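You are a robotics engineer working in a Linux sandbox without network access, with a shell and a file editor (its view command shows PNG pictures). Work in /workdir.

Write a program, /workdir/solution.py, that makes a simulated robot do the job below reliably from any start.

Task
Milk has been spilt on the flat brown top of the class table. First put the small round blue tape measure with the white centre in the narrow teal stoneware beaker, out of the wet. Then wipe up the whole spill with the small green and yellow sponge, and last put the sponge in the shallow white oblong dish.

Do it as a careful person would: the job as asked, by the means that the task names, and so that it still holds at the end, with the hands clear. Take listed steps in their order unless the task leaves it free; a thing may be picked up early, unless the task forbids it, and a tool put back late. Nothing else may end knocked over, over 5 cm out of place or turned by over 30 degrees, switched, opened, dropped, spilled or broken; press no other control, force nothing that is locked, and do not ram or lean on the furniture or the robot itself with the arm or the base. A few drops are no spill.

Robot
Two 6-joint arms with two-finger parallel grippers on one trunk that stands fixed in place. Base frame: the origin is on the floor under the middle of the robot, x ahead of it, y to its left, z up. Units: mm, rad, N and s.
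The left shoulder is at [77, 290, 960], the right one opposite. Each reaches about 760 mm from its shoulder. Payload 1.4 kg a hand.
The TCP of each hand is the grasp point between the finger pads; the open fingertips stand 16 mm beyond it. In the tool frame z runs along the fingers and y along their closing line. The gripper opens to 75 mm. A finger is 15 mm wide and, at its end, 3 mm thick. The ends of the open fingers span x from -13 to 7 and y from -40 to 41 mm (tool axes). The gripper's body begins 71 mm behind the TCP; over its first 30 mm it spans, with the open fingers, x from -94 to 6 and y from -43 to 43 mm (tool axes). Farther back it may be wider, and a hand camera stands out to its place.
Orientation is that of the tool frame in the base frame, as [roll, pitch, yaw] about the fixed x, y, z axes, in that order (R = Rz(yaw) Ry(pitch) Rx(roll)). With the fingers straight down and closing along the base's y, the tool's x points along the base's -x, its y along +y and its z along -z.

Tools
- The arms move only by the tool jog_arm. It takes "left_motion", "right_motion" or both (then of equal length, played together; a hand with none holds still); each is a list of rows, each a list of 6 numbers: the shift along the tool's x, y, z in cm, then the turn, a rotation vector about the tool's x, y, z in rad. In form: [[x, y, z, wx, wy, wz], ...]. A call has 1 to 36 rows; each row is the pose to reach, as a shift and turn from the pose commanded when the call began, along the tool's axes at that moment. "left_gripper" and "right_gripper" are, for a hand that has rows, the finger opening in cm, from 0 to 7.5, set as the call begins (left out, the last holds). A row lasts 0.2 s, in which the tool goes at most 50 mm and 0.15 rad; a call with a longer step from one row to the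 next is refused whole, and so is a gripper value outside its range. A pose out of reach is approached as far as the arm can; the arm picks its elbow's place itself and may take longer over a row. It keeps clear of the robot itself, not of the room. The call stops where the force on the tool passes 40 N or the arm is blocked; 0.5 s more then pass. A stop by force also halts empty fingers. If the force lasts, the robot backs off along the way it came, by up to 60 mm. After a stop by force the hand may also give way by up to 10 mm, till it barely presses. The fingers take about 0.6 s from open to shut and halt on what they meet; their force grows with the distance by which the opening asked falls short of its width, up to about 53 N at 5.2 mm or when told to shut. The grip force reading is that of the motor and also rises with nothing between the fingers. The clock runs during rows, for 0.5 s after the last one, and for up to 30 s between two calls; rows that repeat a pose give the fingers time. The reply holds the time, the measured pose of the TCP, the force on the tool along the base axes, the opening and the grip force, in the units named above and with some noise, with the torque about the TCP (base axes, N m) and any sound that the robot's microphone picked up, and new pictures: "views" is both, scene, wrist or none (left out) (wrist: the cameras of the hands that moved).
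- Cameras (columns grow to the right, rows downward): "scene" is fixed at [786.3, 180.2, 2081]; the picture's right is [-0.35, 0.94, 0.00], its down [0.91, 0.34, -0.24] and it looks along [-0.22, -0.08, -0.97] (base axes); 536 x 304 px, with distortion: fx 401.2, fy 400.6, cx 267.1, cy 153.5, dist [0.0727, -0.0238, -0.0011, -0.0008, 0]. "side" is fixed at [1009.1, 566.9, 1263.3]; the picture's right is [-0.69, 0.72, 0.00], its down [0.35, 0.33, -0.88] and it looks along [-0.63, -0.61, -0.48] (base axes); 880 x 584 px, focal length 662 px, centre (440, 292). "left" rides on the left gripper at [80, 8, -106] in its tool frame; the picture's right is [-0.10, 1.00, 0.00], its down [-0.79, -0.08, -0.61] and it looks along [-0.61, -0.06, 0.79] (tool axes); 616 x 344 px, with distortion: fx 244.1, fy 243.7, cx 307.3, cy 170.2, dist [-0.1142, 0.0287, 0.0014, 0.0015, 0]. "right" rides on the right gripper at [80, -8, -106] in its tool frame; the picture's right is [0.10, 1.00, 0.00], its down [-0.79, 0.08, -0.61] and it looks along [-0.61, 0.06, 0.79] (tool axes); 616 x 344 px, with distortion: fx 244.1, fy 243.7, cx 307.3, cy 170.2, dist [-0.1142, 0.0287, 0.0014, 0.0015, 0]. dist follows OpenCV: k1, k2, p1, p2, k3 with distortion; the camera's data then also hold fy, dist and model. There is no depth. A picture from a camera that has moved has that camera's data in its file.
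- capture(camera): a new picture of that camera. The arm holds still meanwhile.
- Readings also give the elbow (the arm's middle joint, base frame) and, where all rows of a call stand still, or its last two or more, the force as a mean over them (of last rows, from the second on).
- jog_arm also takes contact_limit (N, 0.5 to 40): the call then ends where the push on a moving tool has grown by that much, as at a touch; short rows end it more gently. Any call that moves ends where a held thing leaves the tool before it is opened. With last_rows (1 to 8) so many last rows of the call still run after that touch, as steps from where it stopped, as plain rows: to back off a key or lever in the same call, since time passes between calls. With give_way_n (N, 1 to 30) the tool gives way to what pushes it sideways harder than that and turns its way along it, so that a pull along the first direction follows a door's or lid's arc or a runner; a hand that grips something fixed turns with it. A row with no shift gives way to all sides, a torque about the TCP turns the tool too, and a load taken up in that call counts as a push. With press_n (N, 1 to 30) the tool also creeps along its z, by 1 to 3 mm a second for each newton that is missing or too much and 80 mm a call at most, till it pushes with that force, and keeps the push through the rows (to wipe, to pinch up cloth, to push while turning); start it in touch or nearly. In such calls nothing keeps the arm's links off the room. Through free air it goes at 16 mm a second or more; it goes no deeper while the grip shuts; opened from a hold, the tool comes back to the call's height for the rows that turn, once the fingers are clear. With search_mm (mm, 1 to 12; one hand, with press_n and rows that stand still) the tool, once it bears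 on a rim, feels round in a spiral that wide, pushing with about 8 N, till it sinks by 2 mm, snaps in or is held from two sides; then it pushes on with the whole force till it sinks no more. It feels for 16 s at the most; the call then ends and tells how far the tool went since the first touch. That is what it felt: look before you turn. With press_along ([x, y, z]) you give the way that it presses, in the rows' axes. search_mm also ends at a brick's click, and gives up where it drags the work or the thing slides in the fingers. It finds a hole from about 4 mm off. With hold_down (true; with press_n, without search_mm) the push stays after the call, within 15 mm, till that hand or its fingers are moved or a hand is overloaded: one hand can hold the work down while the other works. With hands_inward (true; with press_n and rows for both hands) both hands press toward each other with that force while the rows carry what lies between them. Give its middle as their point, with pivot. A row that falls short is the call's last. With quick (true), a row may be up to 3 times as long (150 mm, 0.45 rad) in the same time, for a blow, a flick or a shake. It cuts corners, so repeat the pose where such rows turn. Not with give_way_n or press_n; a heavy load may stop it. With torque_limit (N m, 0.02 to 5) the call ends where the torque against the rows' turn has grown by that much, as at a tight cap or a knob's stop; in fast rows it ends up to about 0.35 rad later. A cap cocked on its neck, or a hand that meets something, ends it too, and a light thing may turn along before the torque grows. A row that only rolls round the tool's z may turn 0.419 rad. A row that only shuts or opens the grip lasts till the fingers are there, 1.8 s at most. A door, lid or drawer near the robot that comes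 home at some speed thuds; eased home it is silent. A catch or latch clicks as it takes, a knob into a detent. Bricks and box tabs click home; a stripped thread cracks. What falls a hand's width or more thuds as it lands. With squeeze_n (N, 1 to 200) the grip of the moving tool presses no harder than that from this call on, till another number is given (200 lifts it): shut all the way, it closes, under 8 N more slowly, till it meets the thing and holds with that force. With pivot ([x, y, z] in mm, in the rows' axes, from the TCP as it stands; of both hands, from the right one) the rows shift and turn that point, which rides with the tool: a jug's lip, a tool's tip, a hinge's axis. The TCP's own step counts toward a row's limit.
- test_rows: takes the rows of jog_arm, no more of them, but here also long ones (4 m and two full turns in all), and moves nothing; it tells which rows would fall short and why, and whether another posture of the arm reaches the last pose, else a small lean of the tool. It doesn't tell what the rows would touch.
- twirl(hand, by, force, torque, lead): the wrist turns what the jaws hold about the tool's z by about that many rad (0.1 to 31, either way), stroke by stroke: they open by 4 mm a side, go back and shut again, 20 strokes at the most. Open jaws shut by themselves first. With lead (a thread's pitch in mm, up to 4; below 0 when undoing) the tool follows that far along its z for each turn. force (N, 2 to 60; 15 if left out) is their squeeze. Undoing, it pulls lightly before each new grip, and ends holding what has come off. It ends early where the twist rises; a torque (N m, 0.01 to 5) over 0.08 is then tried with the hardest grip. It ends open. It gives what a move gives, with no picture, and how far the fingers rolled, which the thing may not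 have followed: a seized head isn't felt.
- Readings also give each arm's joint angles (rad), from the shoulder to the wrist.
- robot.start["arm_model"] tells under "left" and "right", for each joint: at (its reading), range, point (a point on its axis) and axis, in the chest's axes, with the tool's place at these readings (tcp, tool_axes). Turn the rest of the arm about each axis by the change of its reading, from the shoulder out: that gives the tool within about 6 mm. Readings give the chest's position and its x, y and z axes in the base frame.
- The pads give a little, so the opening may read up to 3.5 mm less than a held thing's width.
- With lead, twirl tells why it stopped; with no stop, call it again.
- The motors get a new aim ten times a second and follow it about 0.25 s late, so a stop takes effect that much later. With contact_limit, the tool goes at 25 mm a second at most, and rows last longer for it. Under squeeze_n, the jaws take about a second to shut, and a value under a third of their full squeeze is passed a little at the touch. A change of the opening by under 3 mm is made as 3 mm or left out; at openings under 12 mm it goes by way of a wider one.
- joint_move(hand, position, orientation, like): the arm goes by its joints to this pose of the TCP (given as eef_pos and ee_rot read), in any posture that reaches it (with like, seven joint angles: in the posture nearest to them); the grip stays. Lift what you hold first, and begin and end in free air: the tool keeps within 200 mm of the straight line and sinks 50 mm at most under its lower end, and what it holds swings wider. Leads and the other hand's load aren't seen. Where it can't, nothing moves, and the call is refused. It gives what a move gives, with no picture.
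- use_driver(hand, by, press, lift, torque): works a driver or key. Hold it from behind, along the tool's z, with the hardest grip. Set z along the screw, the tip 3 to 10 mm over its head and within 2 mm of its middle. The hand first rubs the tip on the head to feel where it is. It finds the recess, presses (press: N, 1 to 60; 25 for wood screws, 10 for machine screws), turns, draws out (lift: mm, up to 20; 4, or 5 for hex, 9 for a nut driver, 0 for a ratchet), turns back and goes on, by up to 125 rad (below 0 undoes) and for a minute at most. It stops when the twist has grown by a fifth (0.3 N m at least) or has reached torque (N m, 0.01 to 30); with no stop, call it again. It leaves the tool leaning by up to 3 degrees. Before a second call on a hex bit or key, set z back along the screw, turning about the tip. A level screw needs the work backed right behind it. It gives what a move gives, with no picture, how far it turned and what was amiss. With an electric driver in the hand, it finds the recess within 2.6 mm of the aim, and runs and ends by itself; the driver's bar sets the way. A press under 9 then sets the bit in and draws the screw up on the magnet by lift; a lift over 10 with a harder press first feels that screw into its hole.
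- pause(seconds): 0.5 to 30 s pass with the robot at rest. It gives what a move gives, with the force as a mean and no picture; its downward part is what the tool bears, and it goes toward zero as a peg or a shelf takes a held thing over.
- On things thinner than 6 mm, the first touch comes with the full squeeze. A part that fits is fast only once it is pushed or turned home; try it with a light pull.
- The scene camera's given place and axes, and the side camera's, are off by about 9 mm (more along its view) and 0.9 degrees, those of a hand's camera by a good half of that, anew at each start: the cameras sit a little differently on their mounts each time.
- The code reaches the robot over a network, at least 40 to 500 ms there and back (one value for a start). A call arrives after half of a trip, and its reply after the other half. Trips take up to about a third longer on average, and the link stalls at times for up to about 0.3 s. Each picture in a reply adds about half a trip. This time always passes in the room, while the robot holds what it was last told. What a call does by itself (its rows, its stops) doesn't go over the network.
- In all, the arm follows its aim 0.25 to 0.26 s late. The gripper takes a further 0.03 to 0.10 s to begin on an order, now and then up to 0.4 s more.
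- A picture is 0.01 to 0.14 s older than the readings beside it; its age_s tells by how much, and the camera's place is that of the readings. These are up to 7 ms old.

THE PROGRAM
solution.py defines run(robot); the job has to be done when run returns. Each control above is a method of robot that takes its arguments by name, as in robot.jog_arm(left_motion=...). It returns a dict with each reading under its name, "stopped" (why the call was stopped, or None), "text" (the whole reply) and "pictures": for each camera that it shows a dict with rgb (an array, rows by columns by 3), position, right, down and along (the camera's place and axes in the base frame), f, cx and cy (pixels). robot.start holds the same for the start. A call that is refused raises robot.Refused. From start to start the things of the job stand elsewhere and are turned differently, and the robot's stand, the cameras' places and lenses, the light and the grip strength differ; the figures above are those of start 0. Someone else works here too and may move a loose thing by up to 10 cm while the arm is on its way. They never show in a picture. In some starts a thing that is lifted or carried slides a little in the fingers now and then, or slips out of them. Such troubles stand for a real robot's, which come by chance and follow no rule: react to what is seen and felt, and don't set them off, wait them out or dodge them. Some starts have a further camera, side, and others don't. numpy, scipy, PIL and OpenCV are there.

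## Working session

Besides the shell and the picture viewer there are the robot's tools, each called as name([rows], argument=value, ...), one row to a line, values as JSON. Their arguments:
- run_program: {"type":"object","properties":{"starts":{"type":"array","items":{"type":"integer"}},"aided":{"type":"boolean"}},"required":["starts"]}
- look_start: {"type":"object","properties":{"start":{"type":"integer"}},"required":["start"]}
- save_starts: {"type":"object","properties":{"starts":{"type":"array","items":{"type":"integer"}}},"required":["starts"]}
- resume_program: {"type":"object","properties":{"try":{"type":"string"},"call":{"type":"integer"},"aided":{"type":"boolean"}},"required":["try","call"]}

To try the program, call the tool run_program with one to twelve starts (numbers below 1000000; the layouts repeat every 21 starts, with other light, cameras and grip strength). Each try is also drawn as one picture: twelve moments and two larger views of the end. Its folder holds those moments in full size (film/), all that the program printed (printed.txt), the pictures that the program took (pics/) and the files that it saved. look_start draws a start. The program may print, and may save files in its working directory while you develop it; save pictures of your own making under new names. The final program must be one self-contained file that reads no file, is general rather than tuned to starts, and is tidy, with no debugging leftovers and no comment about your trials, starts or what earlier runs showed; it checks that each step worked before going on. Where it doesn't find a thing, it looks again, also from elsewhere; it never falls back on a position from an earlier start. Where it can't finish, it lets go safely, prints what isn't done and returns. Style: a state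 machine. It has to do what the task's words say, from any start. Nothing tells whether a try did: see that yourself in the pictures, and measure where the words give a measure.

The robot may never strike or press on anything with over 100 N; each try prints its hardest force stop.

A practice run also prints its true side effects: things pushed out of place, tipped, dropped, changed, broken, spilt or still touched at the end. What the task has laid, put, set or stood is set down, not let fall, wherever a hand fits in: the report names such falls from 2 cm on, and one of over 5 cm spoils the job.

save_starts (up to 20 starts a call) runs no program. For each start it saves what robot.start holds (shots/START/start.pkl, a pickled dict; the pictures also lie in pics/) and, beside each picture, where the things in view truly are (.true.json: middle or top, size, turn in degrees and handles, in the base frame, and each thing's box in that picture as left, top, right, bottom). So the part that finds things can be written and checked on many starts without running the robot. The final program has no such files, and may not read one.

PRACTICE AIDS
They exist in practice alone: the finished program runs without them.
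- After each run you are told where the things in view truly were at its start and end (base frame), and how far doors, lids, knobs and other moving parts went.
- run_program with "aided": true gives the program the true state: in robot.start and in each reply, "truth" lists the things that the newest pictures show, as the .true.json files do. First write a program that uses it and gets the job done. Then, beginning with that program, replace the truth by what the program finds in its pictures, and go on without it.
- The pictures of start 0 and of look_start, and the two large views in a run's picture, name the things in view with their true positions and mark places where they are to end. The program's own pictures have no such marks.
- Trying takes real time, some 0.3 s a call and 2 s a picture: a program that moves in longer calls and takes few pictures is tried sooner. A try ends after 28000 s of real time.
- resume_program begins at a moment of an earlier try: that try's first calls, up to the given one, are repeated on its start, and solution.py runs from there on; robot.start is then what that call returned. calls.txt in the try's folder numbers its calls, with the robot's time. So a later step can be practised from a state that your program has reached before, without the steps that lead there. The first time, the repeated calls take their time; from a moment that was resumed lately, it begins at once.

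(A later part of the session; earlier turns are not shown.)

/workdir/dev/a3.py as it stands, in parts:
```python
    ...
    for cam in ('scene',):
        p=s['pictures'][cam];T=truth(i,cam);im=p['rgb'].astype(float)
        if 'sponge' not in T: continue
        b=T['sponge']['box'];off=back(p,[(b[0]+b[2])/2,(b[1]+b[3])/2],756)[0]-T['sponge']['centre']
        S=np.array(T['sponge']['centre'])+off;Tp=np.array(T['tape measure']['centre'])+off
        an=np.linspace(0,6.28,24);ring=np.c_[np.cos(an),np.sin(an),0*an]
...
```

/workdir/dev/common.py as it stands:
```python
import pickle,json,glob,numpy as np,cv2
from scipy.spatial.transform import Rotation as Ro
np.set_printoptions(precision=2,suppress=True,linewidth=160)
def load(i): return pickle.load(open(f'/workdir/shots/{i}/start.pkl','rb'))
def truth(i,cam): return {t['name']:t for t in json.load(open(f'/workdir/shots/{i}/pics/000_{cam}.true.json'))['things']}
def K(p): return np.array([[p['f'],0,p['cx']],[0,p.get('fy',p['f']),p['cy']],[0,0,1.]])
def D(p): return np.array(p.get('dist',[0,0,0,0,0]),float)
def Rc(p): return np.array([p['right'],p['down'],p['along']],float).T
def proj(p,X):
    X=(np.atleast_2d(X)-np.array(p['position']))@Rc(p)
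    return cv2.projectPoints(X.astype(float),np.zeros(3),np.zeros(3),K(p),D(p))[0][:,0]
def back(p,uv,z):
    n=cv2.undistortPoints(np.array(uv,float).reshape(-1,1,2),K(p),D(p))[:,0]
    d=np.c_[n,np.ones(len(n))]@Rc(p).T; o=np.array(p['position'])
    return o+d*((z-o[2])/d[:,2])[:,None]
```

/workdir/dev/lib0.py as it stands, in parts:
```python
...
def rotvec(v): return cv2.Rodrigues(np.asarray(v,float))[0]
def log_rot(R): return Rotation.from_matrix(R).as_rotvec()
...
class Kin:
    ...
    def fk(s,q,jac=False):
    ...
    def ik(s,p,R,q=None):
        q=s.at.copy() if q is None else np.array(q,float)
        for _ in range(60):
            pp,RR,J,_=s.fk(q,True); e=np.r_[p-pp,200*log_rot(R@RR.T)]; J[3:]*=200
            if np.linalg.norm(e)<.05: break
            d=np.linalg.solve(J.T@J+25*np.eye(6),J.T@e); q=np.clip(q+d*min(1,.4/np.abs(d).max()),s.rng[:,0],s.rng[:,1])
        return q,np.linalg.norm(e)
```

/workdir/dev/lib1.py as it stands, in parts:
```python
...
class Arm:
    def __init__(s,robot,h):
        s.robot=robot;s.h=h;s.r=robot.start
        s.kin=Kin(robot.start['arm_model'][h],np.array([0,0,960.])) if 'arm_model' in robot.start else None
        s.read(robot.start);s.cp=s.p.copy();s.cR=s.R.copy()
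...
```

View /workdir/dev/m.png

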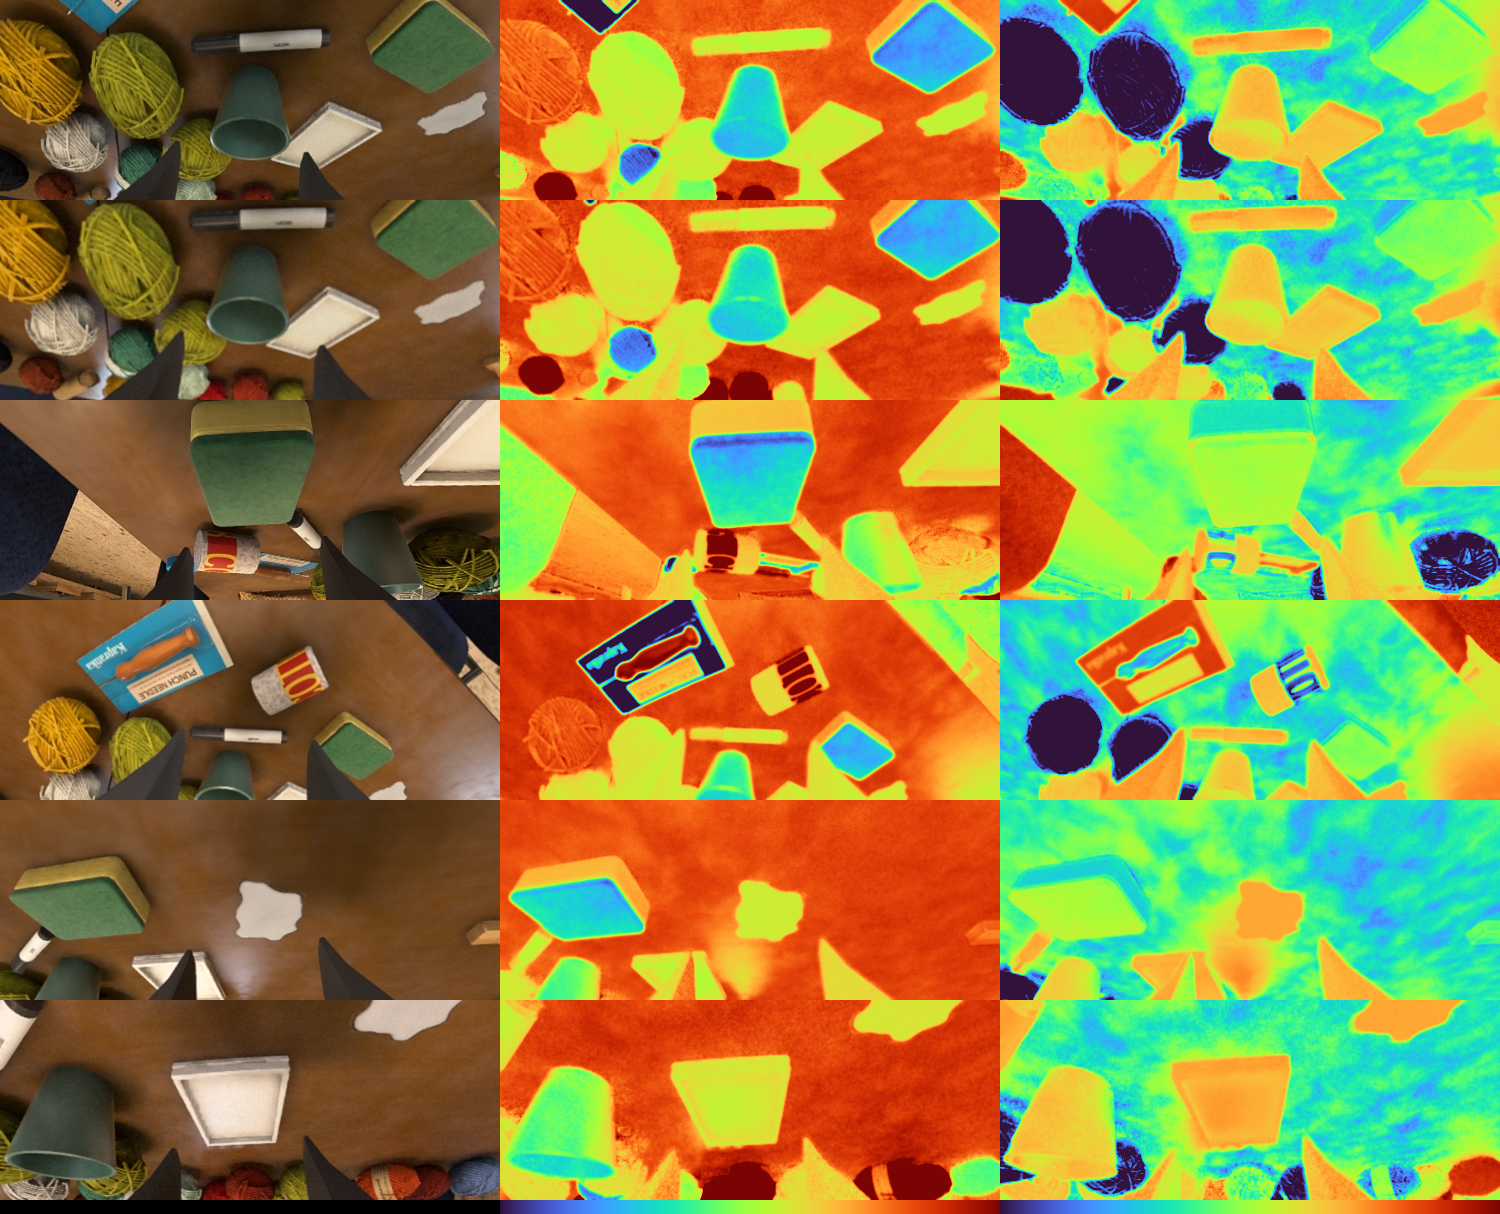

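```bash
cd /workdir/dev; cat > trk.py <<'E'
from common import *
from lib0 import rotvec,log_rot,Kin
from scipy.optimize import least_squares
np.set_printoptions(precision=1)
class View:
    def __init__(s,p):
        s.rgb=np.asarray(p['rgb'],np.float32);s.R=Ro.from_matrix(Rc(p)).as_matrix();s.p=np.array(p['position'],float)
        s.f=np.array([p['f'],p.get('fy',p['f'])]);s.c=np.array([p['cx'],p['cy']]);s.k=D(p)
    def pix(s,X):
        z=np.maximum(X[:,2],1);x,y=X[:,0]/z,X[:,1]/z;r=x*x+y*y;k=s.k;g=1+r*(k[0]+r*(k[1]+r*k[4]))
        return np.c_[x*g+2*k[2]*x*y+k[3]*(r+2*x*x),y*g+k[2]*(r+2*y*y)+2*k[3]*x*y]*s.f+s.c
def ring(r,z,n=48):
    a=np.linspace(0,2*np.pi,n,endpoint=False);return np.c_[r*np.cos(a),r*np.sin(a),np.full(n,z)]
def slab(l,w,c,z):
    q=ring(c,z,32);a=np.linspace(0,2*np.pi,32,endpoint=False)+.01
    return q+np.c_[np.sign(np.cos(a))*(l/2-c),np.sign(np.sin(a))*(w/2-c),0*a]
def shapes(d):
    return dict(tape=[np.vstack([ring(d['tr']-d['tb'],0),ring(d['tr'],d['tb']),ring(d['tr'],d['th']-d['tb']),ring(d['tr']-d['tb'],d['th'])])],
      beaker=[np.vstack([ring(d['b0'],0),ring(d['b1'],d['bz']),ring(d['b2'],d['bh']-1),ring(d['b2']-1,d['bh'])])],
      green=[np.vstack([slab(d['sl'],d['sw'],d['sc'],d['sg']),slab(d['sl'],d['sw'],d['sc'],d['sh']-d['sb']),slab(d['sl']-2*d['sb'],d['sw']-2*d['sb'],d['sc'],d['sh'])])],
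      dish=[np.vstack([slab(d['dl']-d['dd'],d['dw']-d['dd'],2,0),slab(d['dl'],d['dw'],2,d['dh'])])])
DIM=dict(tr=25.5,tb=1.5,th=16,b0=27,b1=30,bz=10,b2=41,bh=86,sl=90,sw=60,sc=6,sg=24,sh=32,sb=2,dl=144,dw=84,dd=0,dh=16)
def contour(v,X,n=80):
    """X camera-frame vertices -> (i,j,t) samples on the hull"""
    h=cv2.convexHull((X[:,:2]/X[:,2:]*1000).astype(np.float32),returnPoints=False,clockwise=False)[:,0]
    j=np.roll(h,-1);uv=v.pix(X);L=np.linalg.norm(uv[j]-uv[h],axis=1);S=np.r_[0,np.cumsum(L)]
    s=(np.arange(n)+.5)*S[-1]/n;k=np.searchsorted(S,s)-1;t=((s-S[k])/L[k])[:,None]
    a,b=X[h[k]],X[j[k]];P=a+t*(b-a);u=v.pix(P);T=v.pix(P+.01*(b-a))-u;T/=np.linalg.norm(T,axis=1)[:,None]
    return h[k],j[k],t,u,np.c_[T[:,1],-T[:,0]]
def sample(im,uv): return cv2.remap(im,uv[...,0].astype(np.float32),uv[...,1].astype(np.float32),cv2.INTER_LINEAR,borderMode=cv2.BORDER_REPLICATE)
def edges(v,u,n,reach):
    s=np.arange(-reach-4,reach+4.1,.5);t=np.c_[-n[:,1],n[:,0]]
    P=u[:,None]+s[None,:,None]*n[:,None]
    c=sum(sample(v.rgb,P+k*t[:,None]) for k in(-1,0,1))/3
    m=np.log((c[...,1]+8)/(c[...,0]+8))
    step=(m[:,:-8]-m[:,8:])[:,4:-4]
    k=np.argmax(step-.004*np.abs(s[8:-8]),1);i=np.arange(len(u));st=step[i,k];k=k+8
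    w=c[i[:,None],k[:,None]+np.arange(-6,7)];d=w[:,0]-w[:,-1]
    a=np.clip(((w-w[:,-1:])*d[:,None]).sum(2)/((d*d).sum(1)[:,None]+1e-6),0,1)
    off=s[k]+.5*(a.sum(1)-6.5)
    e=u+off[:,None]*n;H,W=v.rgb.shape[:2]
    ok=(st>.12)&(e[:,0]>4)&(e[:,0]<W-5)&(e[:,1]>4)&(e[:,1]<H-5)&(u[:,1]>0)&(u[:,0]>0)&(u[:,0]<W)
    return e,ok
E
cat > a4.py <<'E'
from trk import *
import sys
FM={h:np.median([load(i)['pictures'][h]['rgb'] for i in range(0,40,2)],0) for h in('left','right')}
def fmask(h):
    m=np.zeros((344,616),np.uint8);o=0 if h=='right' else -4
    cv2.fillPoly(m,[np.array([[235,112],[262,125],[262,260],[355,260],[345,125],[385,125],[520,250],[480,344],[130,344],[80,250]])+[o,0]],1);return m
def world(name,T):
    S=np.array(T['sponge']['centre'],float)*[1,1,0]+[0,0,740]
    return dict(tape=(np.eye(3),np.array(T['tape measure']['centre'])-[0,0,8]),beaker=(np.eye(3),S+[140,-120,0]),green=(rotvec([0,0,np.pi/2]),S),dish=(np.eye(3),S+[200,30,0]))[name]
def cam(v,x): return rotvec(x[:3])@v.R,v.p+x[3:6]
def meas(v,x,T,SH,reach,names,h):
    out=[];R,p=cam(v,x);fm=fmask(h)
    for nme in names:
        Ro_,o=world(nme,T);X=(SH[nme][0]@Ro_.T+o-p)@R
        if X[:,2].min()<30 or np.abs(X[:,:2]/X[:,2:]).min(0).max()>1.1 or np.abs(X[:,:2]/X[:,2:]).max()>1.7: continue
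        i,j,t,u,n=contour(v,X);e,ok=edges(v,u,n,reach);ee=np.clip(e.astype(int),0,[615,343]);ok&=fm[ee[:,1],ee[:,0]]==0
        if ok.sum()>15: out.append((nme,i[ok],j[ok],t[ok],e[ok],n[ok]))
    return out
def res(v,x,T,SH,M):
    R,p=cam(v,x);r=[]
    for nme,i,j,t,e,n in M:
        Ro_,o=world(nme,T);V=SH[nme][0];P=V[i]+t*(V[j]-V[i]);r.append(((v.pix((P@Ro_.T+o-p)@R)-e)*n).sum(1))
    return np.concatenate(r+[x[:3]/.2,x[3:]/40])
def load_views():
  VS=[]
  for st in (1,2,3,4,5,14,15,19):
    L=pickle.load(open(f'/workdir/runs/007_start{st}/log.pkl','rb'));T0={t['name']:t for t in L[0]['r']['truth']}
    for e in L[1:]:
        if e['tag'] in('','park'): continue
        h=e['h'];v=View(e['r']['pictures'][h]);T=dict(T0);TT={t['name']:t for t in e['r']['truth']};T.update(TT)
        VS.append(dict(st=st,tag=e['tag'],h=h,v=v,T=T,TT=TT,r=e['r'],model=L[0]['r']['arm_model'][h]))
  return VS
if __name__=='__main__':
  VS=load_views();SH=shapes(DIM)
  for V in VS:
    v=V['v'];T=V['T'];V['names']=['beaker','green','dish']+(['tape'] if 'tape measure' in V['TT'] and V['tag'][0]=='t' else [])
    best=None
    for rx in np.radians([-6,-3,0,3,6]):
      for ry in np.radians([-6,-3,0,3,6]):
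        x=np.r_[rx,ry,0,0,0,0.]
        for reach in (20,10,5,3):
            M=meas(v,x,T,SH,reach,V['names'],V['h'])
            if not M: break
            x=least_squares(lambda x:res(v,x,T,SH,M),x,loss='cauchy',f_scale=reach/4,x_scale=[.01]*3+[2]*3,max_nfev=6).x
        if not M: continue
        sc=(np.abs(res(v,x,T,SH,M))<1.2).sum()
        if best is None or sc>best[0]: best=(sc,x)
    V['sc'],V['x']=best
  pickle.dump([(V['sc'],V['x'],V['names']) for V in VS],open('poses.pkl','wb'))
  print([int(V['sc']) for V in VS])
E
time python3 a4.py
```

```text
[173, 126, 84, 135, 141, 94, 94, 146, 125, 131, 121, 139, 95, 66, 171, 151, 88, 125, 141, 80, 86, 139, 125, 117, 120, 129, 95, 50, 158, 131, 95, 134, 131, 82, 87, 125, 110, 122, 116, 129, 96, 55, 168, 133, 69, 138, 141, 85, 89, 149, 135, 123, 116, 135, 100, 51, 171, 139, 104, 144, 137, 87, 86, 144, 133, 117, 114, 140, 105, 52, 172, 130, 100, 128, 151, 87, 89, 115, 114, 110, 110, 126, 103, 63, 164, 138, 95, 134, 121, 79, 82, 143, 116, 114, 109, 132, 96, 79, 171, 139, 102, 131, 154, 84, 82, 122, 126, 108, 106, 136, 103, 58]
real	2m27.070s
user	2m17.330s
sys	0m0.778s
```

```bash
cd /workdir/dev; cat > a5.py <<'E'
from a4 import *
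from scipy.sparse import lil_matrix
VS=load_views()
for V,(sc,x,nm) in zip(VS,pickle.load(open('poses.pkl','rb'))): V['x']=x;V['names']=nm
d=dict(DIM);keys=['tr','b0','b1','b2','bh','sl','sw','sc','sg','sb','dl','dw','dd','dh']
use=[V for V in VS if V['tag'] not in('d_over',)]
for it in range(5):
    SH=shapes(d);A=np.zeros((len(keys),len(keys)));g=np.zeros(len(keys));tot=[]
    SHs=[shapes({**d,k:d[k]+.05}) for k in keys]
    for V in use:
        v,T=V['v'],V['T'];M=meas(v,V['x'],T,SH,3,V['names'],V['h'])
        o=least_squares(lambda x:res(v,x,T,SH,M),V['x'],loss='cauchy',f_scale=.7,x_scale=[.01]*3+[2]*3,max_nfev=8);x=V['x']=o.x
        r=res(v,x,T,SH,M);w=1/np.sqrt(1+(r/1.)**2);tot+=list(r)
        Jx=np.array([(res(v,x+e*1e-4,T,SH,M)-r)/1e-4 for e in np.eye(6)]).T*w[:,None]
        Jd=np.array([(res(v,x,T,S,M)-r)/.05 for S in SHs]).T*w[:,None]
        Q=np.linalg.qr(Jx)[0];Jd-=Q@(Q.T@Jd);A+=Jd.T@Jd;g+=Jd.T@(r*w)
    dd=-np.linalg.solve(A+np.eye(len(keys))*2,g)
    for k,e in zip(keys,dd): d[k]+=1.3*e
    print(np.median(np.abs(tot)).round(2),{k:round(float(d[k]),1) for k in keys})
pickle.dump([(0,V['x'],V['names']) for V in VS],open('poses.pkl','wb'));pickle.dump(d,open('dims.pkl','wb'))
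ims=[];SH=shapes(d)
for V in [V for V in VS if V['st']==4 and V['tag'] in('t_mid','b_pre','b_low','s_mid','w','d_pre')]:
    v=V['v'];im=cv2.resize(v.rgb[:210,70:550,::-1].astype(np.uint8),None,fx=1.6,fy=1.6,interpolation=cv2.INTER_CUBIC);R,p=cam(v,V['x'])
    for n in V['names']:
        Ro_,o=world(n,V['T']);X=(SH[n][0]@Ro_.T+o-p)@R
        if X[:,2].min()<30: continue
        for u in contour(v,X)[3]: cv2.circle(im,tuple(int(a) for a in np.round((u-[70,0]+.5)*1.6-.5)),1,(255,0,255),-1)
    ims.append(im)
cv2.imwrite('m.png',np.vstack([np.hstack(ims[i:i+2]) for i in(0,2,4)]))
for st in (1,3,5,14,15):
  for V in VS:
    if V['st']!=st or V['tag'] in('d_over','b_over','t_low','s_low','s_mid'): continue
    v=V['v'];x=V['x'];tcp=np.array(V['r'][V['h']+'_eef_pos']);e=x[3:]+(rotvec(x[:3])-np.eye(3))@(tcp-v.p)
    print(st,V['tag'],np.degrees(x[:3]),e,end=' | ' if V['tag'] not in('b_low','d_pre') else '\n')
E
time python3 a5.py
```

```text
0.34 {'tr': 26.1, 'b0': 29.1, 'b1': 30.2, 'b2': 42.0, 'bh': 84.7, 'sl': 92.4, 'sw': 62.7, 'sc': 7.9, 'sg': 25.2, 'sb': 0.1, 'dl': 150.7, 'dw': 87.0, 'dd': -0.8, 'dh': 16.1}
0.28 {'tr': 26.2, 'b0': 28.8, 'b1': 30.2, 'b2': 42.3, 'bh': 85.1, 'sl': 93.6, 'sw': 63.6, 'sc': 8.6, 'sg': 25.9, 'sb': -0.4, 'dl': 153.9, 'dw': 89.6, 'dd': 0.1, 'dh': 17.0}
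0.24 {'tr': 26.1, 'b0': 28.8, 'b1': 30.2, 'b2': 42.6, 'bh': 85.4, 'sl': 94.3, 'sw': 64.1, 'sc': 8.4, 'sg': 25.7, 'sb': -0.3, 'dl': 156.0, 'dw': 93.5, 'dd': 1.0, 'dh': 17.8}
0.23 {'tr': 26.1, 'b0': 28.8, 'b1': 30.2, 'b2': 42.6, 'bh': 85.5, 'sl': 94.5, 'sw': 64.3, 'sc': 8.4, 'sg': 25.9, 'sb': -0.4, 'dl': 158.3, 'dw': 96.9, 'dd': 2.9, 'dh': 17.2}
0.22 {'tr': 26.1, 'b0': 28.8, 'b1': 30.2, 'b2': 42.6, 'bh': 85.4, 'sl': 94.4, 'sw': 64.2, 'sc': 8.4, 'sg': 25.9, 'sb': -0.3, 'dl': 160.3, 'dw': 99.5, 'dd': 4.5, 'dh': 16.2}
1 t_hi [-2.9  3.  -4.4] [-7.  -1.   6.2] | 1 t_mid [-3.4  1.8 -4.3] [-9.2 -1.1  2.6] | 1 b_far [-2.6  2.4 -4. ] [-3.5 -6.9  0.4] | 1 b_pre [-1.4  3.2 -4.3] [-7.  -4.  -5.7] | 1 b_low [-0.6  3.9 -4.1] [ -4.6  -4.4 -12.1]
1 s_far [-3.9  0.3 -1. ] [-7.3 -3.7 -4.2] | 1 s_hi [-4.5 -0.8 -1.1] [-2.9  0.4 -2.9] | 1 w [-3.3 -0.2 -2.7] [-1.6 -3.7 -4.4] | 1 d_pre [-2.6  0.8 -2.9] [ 1.8  1.7 -7.3]
3 t_hi [-1.3  1.2 -1.8] [ 4.9 -0.9 -0. ] | 3 t_mid [-2.7 -0.  -1.7] [ 2.7  3.6 -1.9] | 3 b_far [-1.2  1.1 -1.6] [ 6.7 -2.1 -3.1] | 3 b_pre [-0.5  1.4 -1.7] [ 5.9  0.4 -4.1] | 3 b_low [-0.3  1.8 -1.7] [ 7.3  1.  -5.2]
3 s_far [ 2.2  4.6 -1.1] [ 0.4  4.  -2.2] | 3 s_hi [ 1.5  4.5 -1.5] [-4.6  0.1 -4.1] | 3 w [ 0.5  5.8 -1.4] [  5.3   1.8 -12.4] | 3 d_pre [ 1.1  5.1 -2.1] [  9.8  11.2 -15.9]
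5 t_hi [-1.5 -1.9 -3.2] [-7.4  0.7  7.5] | 5 t_mid [-2.3 -2.9 -3. ] [-9.7  4.9  3.4] | 5 b_far [-1.6 -2.5 -3. ] [-6.8  2.8  1.5] | 5 b_pre [-0.4 -1.7 -3.5] [-9.2  6.5  0.2] | 5 b_low [ 0.5 -1.3 -3.4] [-9.9  6.6 -1.3]
5 s_far [ 0.3 -1.4  4. ] [-1.4 -6.7  0. ] | 5 s_hi [0.8 0.2 3.3] [-6.8 -2.7 -0.6] | 5 w [-1.6 -1.3  3.7] [ 3.  -6.   1.3] | 5 d_pre [-2.7 -1.6  3.2] [ 4.1 -2.9  0.5]
14 t_hi [-3.4  1.3  2.6] [ 3.7 -3.5  9.6] | 14 t_mid [-5.   0.2  2.6] [0.3 1.1 7.8] | 14 b_far [-3.5  0.8  2.6] [ 4.3 -2.5  5.9] | 14 b_pre [-3.8  0.7  1.9] [ 0.4 -0.3  2.9] | 14 b_low [-4.1  0.9  1.2] [0.3 0.8 0.3]
14 s_far [2.1 3.8 2.3] [1.4 9.3 0.1] | 14 s_hi [1.8 3.9 1.8] [ 2.1  3.5 -5.1] | 14 w [-0.2  4.2  2.1] [  1.2   5.5 -11. ] | 14 d_pre [0.2 3.8 2. ] [  5.3  11.9 -14. ]
15 t_hi [-2.2 -1.6 -4.5] [ 4.7 12.3  0.4] | 15 t_mid [-2.1 -2.  -4.2] [ 3.8 14.  -1.3] | 15 b_far [-1.7 -1.7 -4.2] [ 5.6 13.7 -2.5] | 15 b_pre [-0.  -0.8 -4.9] [ 2.6 18.1  1.5] | 15 b_low [ 1.4  0.  -4.7] [ 2.8 19.   2.5]
15 s_far [0.3 3.8 1.4] [-6.4  3.   1.5] | 15 s_hi [0.1 4.5 0.8] [-7.5  7.9 -1.9] | 15 w [-1.5  4.2  0.4] [-3.  -1.5 -7.3] | 15 d_pre [-1.2  4.1 -0.5] [  1.2   7.2 -12.7]
real	0m12.155s
user	0m10.840s
sys	0m0.499s
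```

View /workdir/dev/m.png

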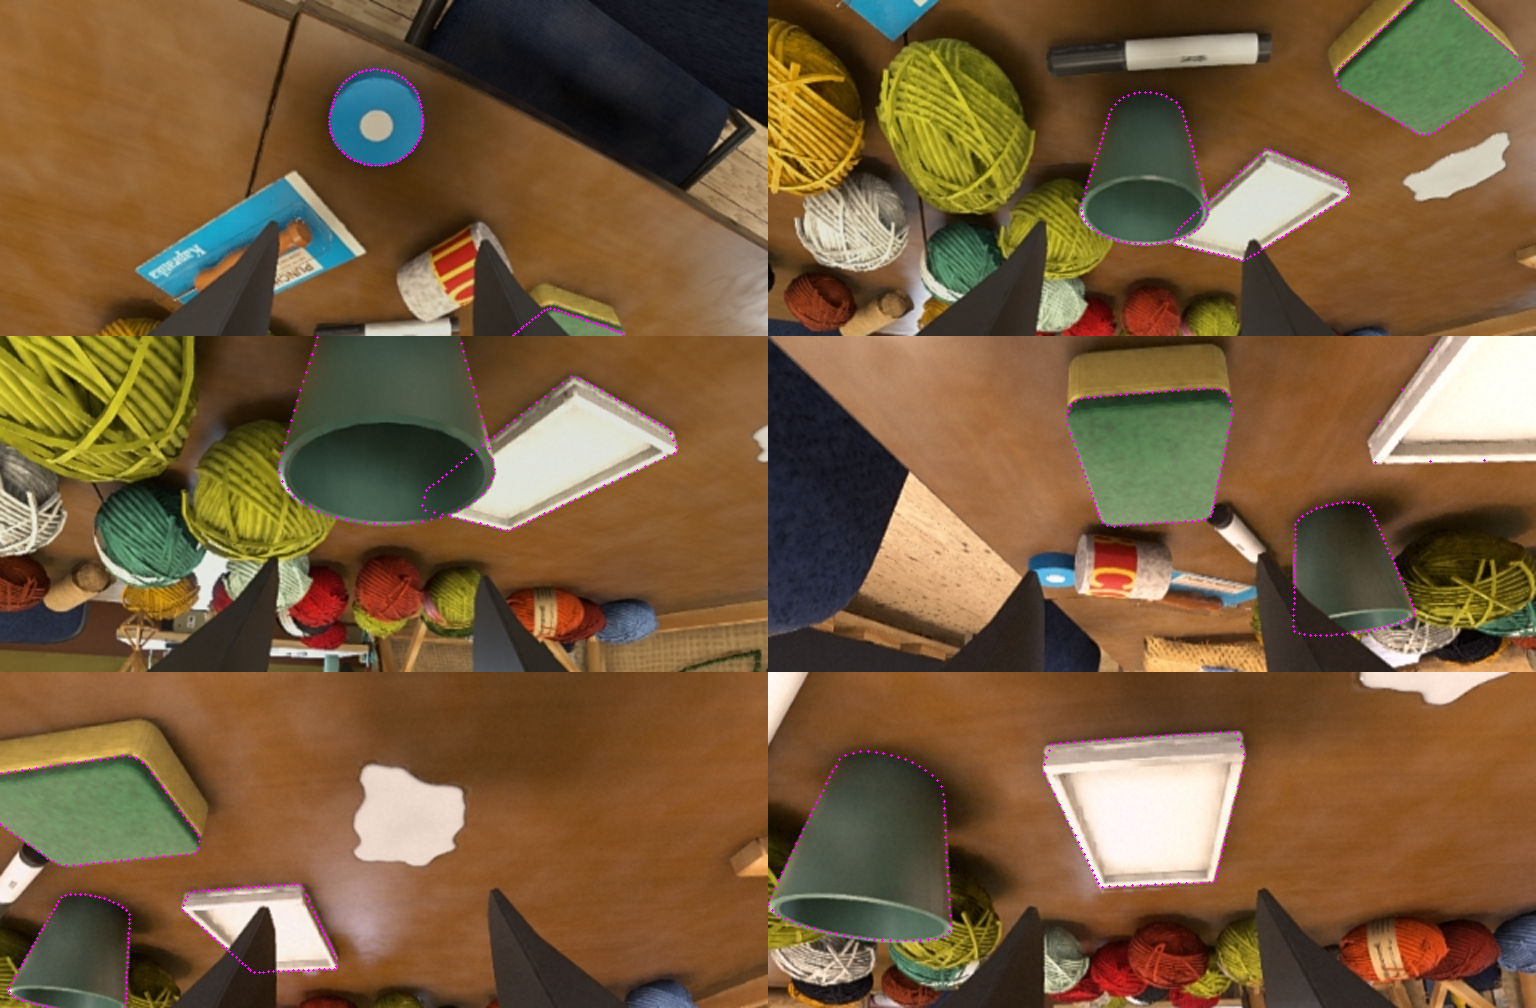

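```bash
cd /workdir/dev; sed -i "s/^d=dict(DIM);keys/d=pickle.load(open('dims.pkl','rb'));d.update(dl=160,dw=100,dd=2,dh=16);keys/; s/for st in (1,3,5,14,15)/for st in ()/" a5.py; python3 a5.py | tail -1
cat > a6.py <<'E'
from a4 import *
VS=load_views()
for V,(sc,x,nm) in zip(VS,pickle.load(open('poses.pkl','rb'))): V['x']=x;V['names']=nm
SH=shapes(pickle.load(open('dims.pkl','rb')))
G={}
for V in VS:
    if V['tag']=='d_over': continue
    v=V['v'];V['M']=meas(v,V['x'],V['T'],SH,3,V['names'],V['h']);G.setdefault((V['st'],V['h']),[]).append(V)
    r=res(v,V['x'],V['T'],SH,V['M']);w=1/np.sqrt(1+r**2)
    J=np.array([(res(v,V['x']+e*1e-4,V['T'],SH,V['M'])-r)/1e-4 for e in np.eye(6)]).T*w[:,None]
    C=np.linalg.inv(J.T@J/2.**2)+np.diag([.003**2]*3+[1.]*3);V['W']=np.linalg.cholesky(np.linalg.inv(C)).T
    V['q']=np.array(V['r'][V['h']+'_joint angles']);V['k']=Kin(V['model'],np.array([0,0,960.]));V['q']=V['q'][V['k'].use]
    V['tcp']=np.array(V['r'][V['h']+'_eef_pos']);V['Rt']=Ro.from_euler('xyz',V['r'][V['h']+'_ee_rot']).as_matrix()
    _,_,V['J'],P=V['k'].fk(V['q'],True)
    ax=V['J'][3:].T;com=[(P[1]+P[2])/2,(P[2]+P[3])/2,P[3]+70*V['Rt'][:,2]];m=[1.4,1.,1.1]
    V['tau']=np.array([sum(ax[j]@np.cross(c-P[j],[0,0,-9.81*mm])/1000 for i,(c,mm) in enumerate(zip(com,m)) if i+1>=min(j,3)) for j in range(6)])
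def pred(V,x,g):
    dq=x[:6]+np.r_[0,g[0],g[1],g[2],g[3],0]*V['tau'];e=V['J']@dq;dR=rotvec(e[3:])
    dp=e[:3]+(dR-np.eye(3))@(V['v'].p-V['tcp'])+dR@V['Rt']@x[6:9]
    return np.r_[log_rot(dR@rotvec(V['Rt']@x[9:12])),dp]
keys=list(G)
for usesag in (0,1):
    def f(z):
        g=z[-4:]*usesag;r=[]
        for i,k in enumerate(keys):
            x=z[12*i:12*i+12];r+=[V['W']@(pred(V,x,g)-V['x']) for V in G[k]]+[x[:6]/.04,x[6:9]/5,x[9:]/.01]
        return np.concatenate(r+[z[-4:]])
    z=np.zeros(12*len(keys)+4)
    for it in range(2):
        r=f(z);J=np.array([(f(z+e*1e-5)-r)/1e-5 for e in np.eye(len(z))]).T;z-=np.linalg.lstsq(J,r,rcond=None)[0]
    E={}
    for i,k in enumerate(keys):
        x=z[12*i:12*i+12]
        if usesag: print(k,np.degrees(x[:6]),x[6:9],np.degrees(x[9:]))
        for V in G[k]:
            e=V['x']-pred(V,x,z[-4:]*usesag);E.setdefault(V['tag'],[]).append(np.r_[np.degrees(e[:3]),e[3:]+np.cross(e[:3],V['tcp']-V['v'].p)])
    print('sag',usesag,np.degrees(z[-4:])*100,'chi',np.mean(f(z)**2))
    if usesag:
      for t,e in E.items(): print(t,np.mean(e,0),np.std(e,0))
print(np.array([V['k'].fk(V['q'])[0]-V['tcp'] for V in VS if 'k' in V]).std(0),np.array([V['k'].fk(V['q'])[0]-V['tcp'] for V in VS if 'k' in V]).mean(0))
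E
python3 a6.py
```

```text
0.21 {'tr': 26.2, 'b0': 29.0, 'b1': 30.2, 'b2': 42.5, 'bh': 85.2, 'sl': 94.3, 'sw': 64.1, 'sc': 8.4, 'sg': 26.0, 'sb': -0.4, 'dl': 160.5, 'dw': 100.1, 'dd': 4.0, 'dh': 15.4}
sag 0 [0. 0. 0. 0.] chi 1.2572090480716667
(1, 'right') [-0.1 -0.2 -0.9  3.   2.3  3.6] [-3.5  3.6 -0.9] [-0.1  0.2  0.1]
(1, 'left') [-1.9 -2.5  1.9 -1.8 -5.1 -2.2] [ 2.5 -4.9  6.4] [-0.3  0.2  0.3]
(2, 'right') [ 0.3 -0.7 -1.2  1.5  1.3 -2. ] [-10.6   5.2   4.5] [ 0.1  0.5 -0.3]
(2, 'left') [ 0.2 -0.4 -1.1  1.3  1.  -0. ] [-10.4  -1.4   3.3] [0.2 0.6 0. ]
(3, 'right') [-0.1 -1.3  0.8 -0.2  0.6  1.4] [-7.7 -0.1  4.7] [0.4 0.3 0.1]
(3, 'left') [-1.   1.9 -4.2  5.6 -1.  -1.9] [-11.6  -0.2   2.3] [0.2 1.  0.1]
(4, 'right') [-0.6 -1.4  1.3  0.2 -0.4  2.9] [-2.8 -0.1 -2.4] [-0.  -0.1  0.2]
(4, 'left') [-0.1 -1.9  1.  -1.1 -0.2  1.7] [-6.8 -0.2  9.2] [ 0.   0.1 -0.1]
(5, 'right') [ 0.9 -1.8  1.1 -1.5  2.8  3.3] [ 7.4  5.8 -2.4] [ 0.3 -0.4  0. ]
(5, 'left') [ 0.1 -2.2  1.5 -1.5  0.9  3.8] [-2.8 -4.9  4.5] [ 0.1 -0.2 -0.1]
(14, 'right') [ 0.9 -0.9 -0.7  2.1  2.5 -2.2] [-9.7 -1.  -1.6] [ 0.   0.4 -0.1]
(14, 'left') [-0.8  1.5 -3.4  4.1 -0.4  1.3] [-5.5  3.8  1.6] [-0.4  0.6 -0.3]
(15, 'right') [ 1.1 -1.5  0.4 -1.4  2.9  5.1] [-4.7 11.5  3.9] [0.5 0.1 0. ]
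(15, 'left') [-1.4  1.2 -2.8  3.8 -1.7  0.4] [-2.9 -3.3 -2.5] [0.5 0.5 0.1]
(19, 'right') [-0.3 -1.9  0.9 -1.1 -0.2 -0.3] [ 5.8  2.9 -3.3] [-0.2 -0.3 -0.1]
(19, 'left') [-0.6 -0.3 -1.   1.7  0.1  2.5] [-2.8  4.2 -1.3] [-0.1  0.3 -0.3]
sag 1 [11.1  4.4 64.7 89.4] chi 1.1444876063988059
t_hi [-0.5  0.7 -0.1  0.4  0.2  4.9] [0.2 0.2 0.1 0.5 1.2 0.9]
t_mid [-1.3 -0.3  0.  -2.   2.4  1.9] [0.6 0.2 0.1 0.9 1.4 0.9]
t_low [ 1.  -0.6  0.2 -0.6 -0.1 -0.2] [1.5 2.  2.3 1.8 2.4 2.1]
b_far [-0.2  0.3 -0.1  1.9 -0.8  1.5] [0.1 0.3 0.1 0.8 0.8 1.3]
b_pre [-0.1  0.2  0.1  0.5  1.5  0.4] [0.1 0.3 0.1 0.5 0.7 0.5]
b_over [ 0.   0.2  0.2  1.7  0.3 -1.2] [0.1 0.2 0.1 1.  0.8 0.5]
b_low [-0.   0.1  0.3  1.8  0.4 -0.8] [0.1 0.3 0.1 1.1 0.7 0.6]
s_far [ 0.3 -0.3  0.  -0.8  0.3  2.5] [0.3 0.3 0.1 0.8 0.8 1.7]
s_hi [ 0.1  0.2 -0.3  1.2 -0.1  1.2] [0.1 0.2 0.1 1.  0.8 0.7]
s_mid [ 0.1  0.1 -0.2 -0.7 -1.3 -0.4] [0.2 0.3 0.1 0.4 0.2 0.4]
s_low [ 0.2 -0.1  0.   0.5  1.7  0.6] [0.1 0.3 0.1 0.5 0.6 0.8]
w [-0.2  0.2 -0.1 -0.1 -2.4 -3.3] [0.1 0.1 0.1 1.1 1.3 2.2]
d_pre [-0.1  0.1  0.2  1.3  0.6  0.4] [0.1 0.1 0.2 1.4 0.7 0.4]
[0.3 0.3 0.3] [-0. -0. -0.]
```

```bash
cd /workdir/dev; cat > a7.py <<'E'
from a4 import *
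VS=[V for V in load_views() if V['tag'] in('t_hi','t_mid','b_far','s_far','s_hi','w')]
G={}
for V in VS: G.setdefault((V['st'],V['h']),[]).append(V['v'])
for i in range(40):
    s=load(i)
    for h in('left','right'): G.setdefault((i,h),[]).append(View(s['pictures'][h]))
def nominal(h):
    sg=1 if h=='left' else -1
    Rs=[];ps=[]
    for i in range(40):
        s=load(i);p=s['pictures'][h];R=Ro.from_euler('xyz',s[h+'_ee_rot']).as_matrix()
        Rs.append(R.T@Rc(p));ps.append(R.T@(p['position']-np.array(s[h+'_eef_pos'])))
    return Ro.from_matrix(np.mean(Rs,0)).as_matrix(),np.mean(ps,0)
N={h:nominal(h) for h in('left','right')}
np.set_printoptions(precision=3);print(N);np.set_printoptions(precision=1)
Z=np.array([15,12,6,-2,-12,-24,-36,-48.])
g0=np.r_[3+(16-Z)*.2,-13-(16-Z)*.6,7,16,1.5]
def curves(g):
    t,xi=g[:8],g[8:16];C=[]
    for s in(-1,1):
        C.append(np.c_[np.full(8,g[16]),s*(37.5+t),Z]);C.append(np.c_[xi,np.full(8,s*37.5),Z][1:])
    return C
def pts(g):
    P=[];T=[];S=[]
    for k,c in enumerate(curves(g)):
        for a,b in zip(c[:-1],c[1:]):
            for u in(.25,.75): P.append(a+u*(b-a));T.append(b-a);S.append([1,-1,-1,1][k])
    for s in(-1,1): P.append([g[16]-1,s*(37.5+g[18]),g[17]]);T.append([0,1,0]);S.append(1)
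    return np.array(P),np.array(T,float),np.array(S)
def pj(v,h,P,m): R,p=N[h];return v.pix((P-p-m[:3])@(rotvec(m[3:])@R))
def nrm(v,h,g,m):
    P,T,S=pts(g);u=pj(v,h,P,m);t=pj(v,h,P+.01*T,m)-u;t/=np.linalg.norm(t,axis=1)[:,None]
    return u,np.c_[-t[:,1],t[:,0]]*S[:,None]*np.r_[np.ones(len(S)-2),-1,-1][:,None]
def dark(c):
    x=np.log(c+8);return -(np.abs(x[...,0]-x[...,1]-.06)+np.abs(x[...,2]-x[...,1]+.03)+np.maximum(0,x.max(-1)-np.log(70)))
def fedges(v,u,n,reach):
    s=np.arange(-reach-4,reach+4.1,.5);t=np.c_[-n[:,1],n[:,0]]
    P=u[:,None]+s[None,:,None]*n[:,None]
    c=sum(sample(v.rgb,P+k*t[:,None]) for k in(-1,0,1))/3
    m=np.maximum(dark(c),-.7);step=(m[:,:-8]-m[:,8:])[:,4:-4]
    k=np.argmax(step-.004*np.abs(s[8:-8]),1);i=np.arange(len(u));st=step[i,k];k=k+8
    w=c[i[:,None],k[:,None]+np.arange(-6,7)];d=w[:,0]-w[:,-1]
    a=np.clip(((w-w[:,-1:])*d[:,None]).sum(2)/((d*d).sum(1)[:,None]+1e-6),0,1)
    return u+(s[k]+.5*(a.sum(1)-6.5))[:,None]*n,st>.2
M={}
grid=np.stack(np.meshgrid(*[np.arange(-15,16,3.)]*3),-1).reshape(-1,3)
g=g0.copy()
for it in range(7):
    A=np.zeros((19,19));b=np.zeros(19);tot=[]
    for key,vs in G.items():
        h=key[1];v=vs[0]
        if it in(0,3):
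            u,n=nrm(v,h,g,np.zeros(6));P=pts(g)[0];U=pj(v,h,(P[None]-grid[:,None]).reshape(-1,3),np.zeros(6)).reshape(len(grid),-1,2)
            F=sum(cv2.GaussianBlur(np.maximum(dark(w.rgb),-.7).astype(np.float32),(0,0),2) for w in vs)
            M[key]=np.r_[grid[np.argmax((sample(F,U-4*n)-sample(F,U+4*n)).sum(1))],0,0,0]
        for reach in ((8,5) if it<4 else (3,)):
            u,n=nrm(v,h,g,M[key]);E=[fedges(w,u,n,reach) for w in vs]
            f=lambda m,g=g:np.concatenate([((pj(v,h,P_,m)-e)*n).sum(1)[ok] for P_ in [pts(g)[0]] for e,ok in E]+[m[:3]/5*2,m[3:]/.008*2])
            M[key]=m=least_squares(f,M[key],loss='cauchy',f_scale=reach/3,x_scale=[1]*3+[.003]*3,max_nfev=5).x
        r=f(m);w=1/np.sqrt(1+(r/(reach/3))**2);w[-6:]=1;tot+=list(r)
        Jx=np.array([(f(m+e*1e-4)-r)/1e-4 for e in np.eye(6)]).T*w[:,None];Jd=np.array([(f(m,g+e*.01)-r)/.01 for e in np.eye(19)]).T*w[:,None]
        Q=np.linalg.qr(Jx)[0];Jd-=Q@(Q.T@Jd);A+=Jd.T@Jd;b+=Jd.T@(r*w)
    pr=np.r_[np.full(16,.05),1,1e4,5];g-=np.linalg.solve(A+np.diag(pr),b+pr*(g-g0))
    print(np.median(np.abs(tot)).round(2),g)
mm=np.array(list(M.values()));print(mm[:,:3].mean(0),mm[:,:3].std(0),np.degrees(mm[:,3:]).std(0))
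for k in list(G)[:8]: print(k,M[k][:3],end=' ')
ims=[]
for key in list(G)[2:8]:
    v=G[key][0];im=cv2.resize(v.rgb[90:290,110:510,::-1].astype(np.uint8),None,fx=1.35,fy=1.35,interpolation=cv2.INTER_CUBIC);im=(255*(im/255)**.7).astype(np.uint8)
    for u in nrm(v,key[1],g,M[key])[0]: cv2.circle(im,tuple(int(a) for a in np.round((u-[110,90]+.5)*1.35-.5)),1,(255,0,255),-1)
    ims.append(im)
cv2.imwrite('m.png',np.vstack([np.hstack(ims[:3]),np.hstack(ims[3:])]));pickle.dump((g,M,N),open('fing.pkl','wb'))
E
time python3 a7.py
```

```text
{'left': (array([[-0.097, -0.787, -0.609],
       [ 0.995, -0.077, -0.06 ],
       [ 0.   , -0.612,  0.791]]), array([  79.478,    7.834, -106.626])), 'right': (array([[ 0.098, -0.787, -0.609],
       [ 0.995,  0.077,  0.06 ],
       [-0.   , -0.612,  0.791]]), array([  79.551,   -7.753, -106.893]))}
0.82 [  2.1   2.5   3.8   5.2   7.8  12.4  17.   21.7 -13.6  -9.6 -14.3 -19.6 -25.9 -33.2 -41.6 -51.7   7.   16.    1.5]
0.34 [  2.1   2.8   3.8   5.4   7.1  12.2  17.2  22.2 -13.6  -6.8 -12.7 -19.  -25.4 -32.9 -40.8 -51.    7.   16.    1.5]
0.22 [  1.9   2.9   3.8   5.4   7.1  12.2  17.2  22.2 -13.6  -6.2 -12.3 -18.9 -25.4 -32.9 -40.9 -50.9   7.   16.    1.5]
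0.22 [  1.9   2.9   3.8   5.4   7.1  12.1  17.2  22.2 -13.6  -6.3 -12.3 -18.9 -25.4 -33.  -40.9 -51.    7.   16.    1.5]
0.21 [  1.9   3.    3.9   5.5   7.2  12.2  17.2  22.2 -13.6  -6.1 -12.1 -18.7 -25.2 -32.8 -40.8 -50.7   6.9  16.    1.5]
0.21 [  1.9   3.    3.9   5.5   7.2  12.2  17.3  22.2 -13.6  -6.1 -12.1 -18.7 -25.2 -32.8 -40.8 -50.7   6.9  16.    1.5]
0.21 [  1.9   3.    3.9   5.5   7.2  12.2  17.3  22.3 -13.6  -6.1 -12.  -18.8 -25.1 -32.7 -40.8 -50.6   6.8  16.    1.5]
[-0.1  0.2  2.1] [5.  3.2 5.1] [0.3 0.2 0.2]
(1, 'right') [ 4.3  2.9 -2.2] (1, 'left') [ 3.  -4.5  6.4] (2, 'right') [-8.   4.5  3.3] (2, 'left') [-8.6 -2.6  4.4] (3, 'right') [-6.4 -2.1  6.5] (3, 'left') [-6.6 -2.3  4.9] (4, 'right') [ 1.  -0.1  0.3] (4, 'left') [-6.5  0.3  9.1] 
real	0m22.781s
user	0m21.379s
sys	0m0.390s
```

View /workdir/dev/m.png

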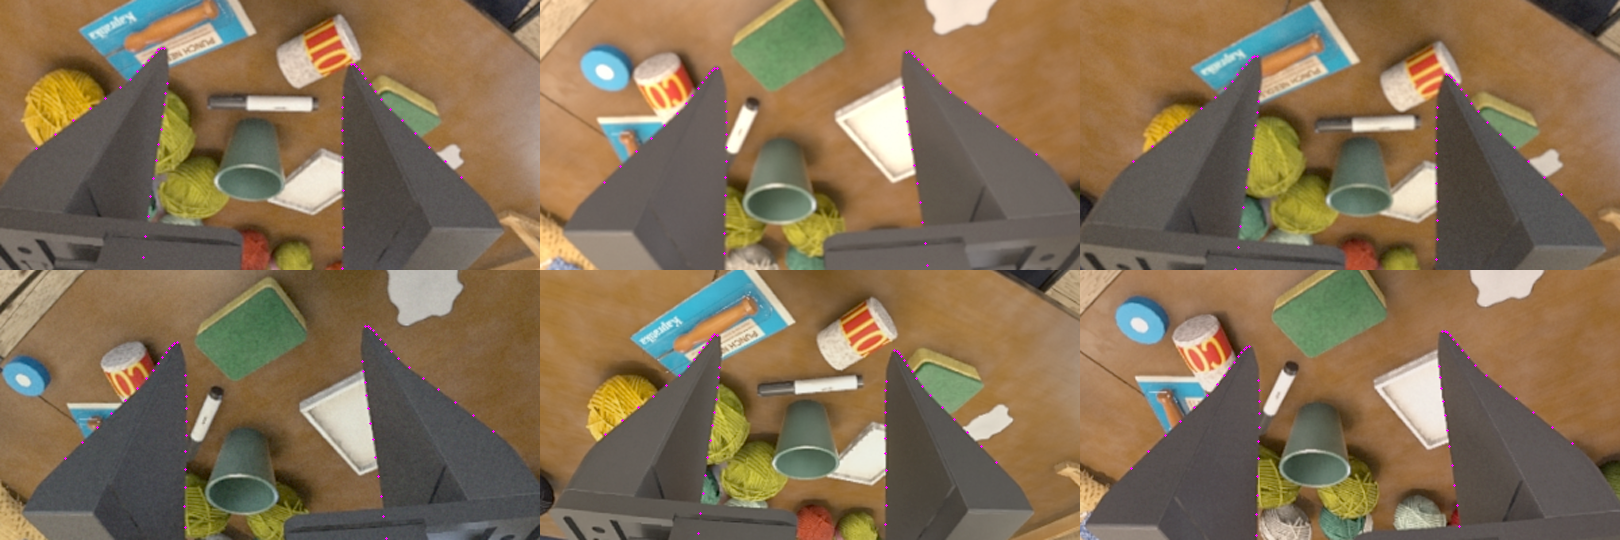

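```bash
cd /workdir/dev; cat > a8.py <<'E'
from common import *
from lib0 import Kin,rotvec,log_rot
np.set_printoptions(precision=2)
def rows(run,model):
    L=pickle.load(open(f'/workdir/runs/{run}/log.pkl','rb'));out=[];prev={}
    for e in L[1:]:
        h=e['h'];k=Kin(model[h],np.array([0,0,960.]));r=e['r'];q=np.array(r[h+'_joint angles'])[k.use]
        qc,err=k.ik(e['cp'],e['cR'],q);J=k.fk(q,True)[2]
        tau=J[:3].T@np.array(r[h+'_ft_force'])/1000+J[3:].T@np.array(r[h+'_moment'])
        if h in prev and not r['stopped']: out.append((e['tag'],h,q-qc,tau,q-prev[h]))
        prev[h]=q
    return out
m=load(0)['arm_model']
R=rows('006_start0',m)+rows('005_start0',m)
E=np.array([r[2] for r in R]);T=np.array([r[3] for r in R])
for j in range(6): print(j,'kp',np.polyfit(E[:,j],T[:,j],1),'corr',np.corrcoef(E[:,j],T[:,j])[0,1].round(2),'range deg',np.degrees([E[:,j].min(),E[:,j].max()]))
for r in R[:8]: print(r[0],np.degrees(r[2]),r[3])
R=[]
for st in(1,2,3,4,5,14,15,19): R+=rows(f'007_start{st}',load(st)['arm_model'])
E=np.degrees([r[2] for r in R]);Dq=np.degrees([r[4] for r in R]);T=np.array([r[3] for r in R])
for j in range(6):
    a=Dq[:,j]>1.5;b=Dq[:,j]<-1.5;print(j,'pos %.2f %.2f neg %.2f %.2f'%(E[a,j].mean(),E[a,j].std(),E[b,j].mean(),E[b,j].std()),'tau',T[a,j].mean().round(2),T[b,j].mean().round(2))
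for st in(2,4,15):
    L=pickle.load(open(f'/workdir/runs/007_start{st}/log.pkl','rb'))
    print([(e['r']['time'],[t['centre'] for t in e['r'].get('truth',[]) if t['name']=='tape measure']) for e in L[:6]])
E
python3 a8.py
```

```text
0 kp [67.27  0.23] corr 0.91 range deg [-1.24  1.06]
1 kp [49.12  0.49] corr 0.82 range deg [-2.92  0.47]
2 kp [56.5   0.34] corr 0.62 range deg [-1.5   1.29]
3 kp [11.65 -0.04] corr 0.4 range deg [-3.13  1.94]
4 kp [11.71 -0.02] corr 0.88 range deg [-2.56  2.09]
5 kp [ 7.99 -0.  ] corr 0.87 range deg [-1.5   1.64]
down [-0.02 -2.49 -1.16  1.42 -0.01  0.03] [-0.43 -2.17 -0.46  0.13  0.11 -0.07]
stroke [-1.12 -2.67  0.01 -1.04  1.97 -1.38] [-1.41 -1.28  0.27  0.43  0.55 -0.26]
up [-0.2   0.47 -0.41  0.01  1.   -0.58] [-0.3   0.66  0.41  0.08  0.14 -0.02]
away [ 0.2  -0.32 -1.11  0.56  0.76  0.31] [-0.02 -0.27 -1.28 -0.87  0.05  0.01]
over [-0.32 -1.34 -0.22  0.1   0.08 -0.7 ] [-0.31  0.23  1.35  0.92  0.1  -0.12]
down [-0.43 -2.67 -0.91  1.6   0.2  -0.58] [ 0.05 -1.75 -0.09  0.36  0.   -0.05]
stroke [ 0.83 -1.57 -1.5  -1.19 -1.86  0.91] [ 1.41 -1.53 -1.96 -0.97 -0.5   0.17]
up [ 0.02  0.19 -0.54  0.28 -0.14  0.05] [ 0.41  0.7   0.22 -0.07 -0.21  0.13]
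0 pos -0.17 0.15 neg 0.17 0.17 tau -0.17 0.09
1 pos -0.75 0.31 neg 0.57 0.25 tau 0.2 0.25
2 pos -0.07 0.47 neg 0.60 0.75 tau -0.22 1.29
3 pos -0.34 0.40 neg 0.17 0.42 tau 0.37 0.27
4 pos -0.43 0.19 neg 0.35 0.18 tau 0.02 0.02
5 pos -0.27 0.23 neg 0.32 0.22 tau -0.04 0.08
[(0.0, [[416.0, -160.0, 748.0]]), (3.2, [[416.0, -160.0, 748.0]]), (4.9, [[416.0, -160.0, 748.0]]), (6.4, [[419.0, -115.0, 748.0]]), (8.3, [[420.0, -110.0, 748.0]]), (9.8, [[420.0, -110.0, 748.0]])]
[(0.0, [[401.0, -163.0, 748.0]]), (3.1, [[401.0, -163.0, 748.0]]), (4.6, [[401.0, -163.0, 748.0]]), (6.0, [[412.0, -107.0, 748.0]]), (7.7, [[412.0, -105.0, 748.0]]), (9.2, [[412.0, -105.0, 748.0]])]
[(0.0, [[398.0, -177.0, 748.0]]), (3.1, [[398.0, -177.0, 748.0]]), (4.8, [[398.0, -177.0, 748.0]]), (6.4, [[411.0, -142.0, 748.0]]), (8.3, [[418.0, -122.0, 748.0]]), (10.1, [[418.0, -122.0, 748.0]])]
```

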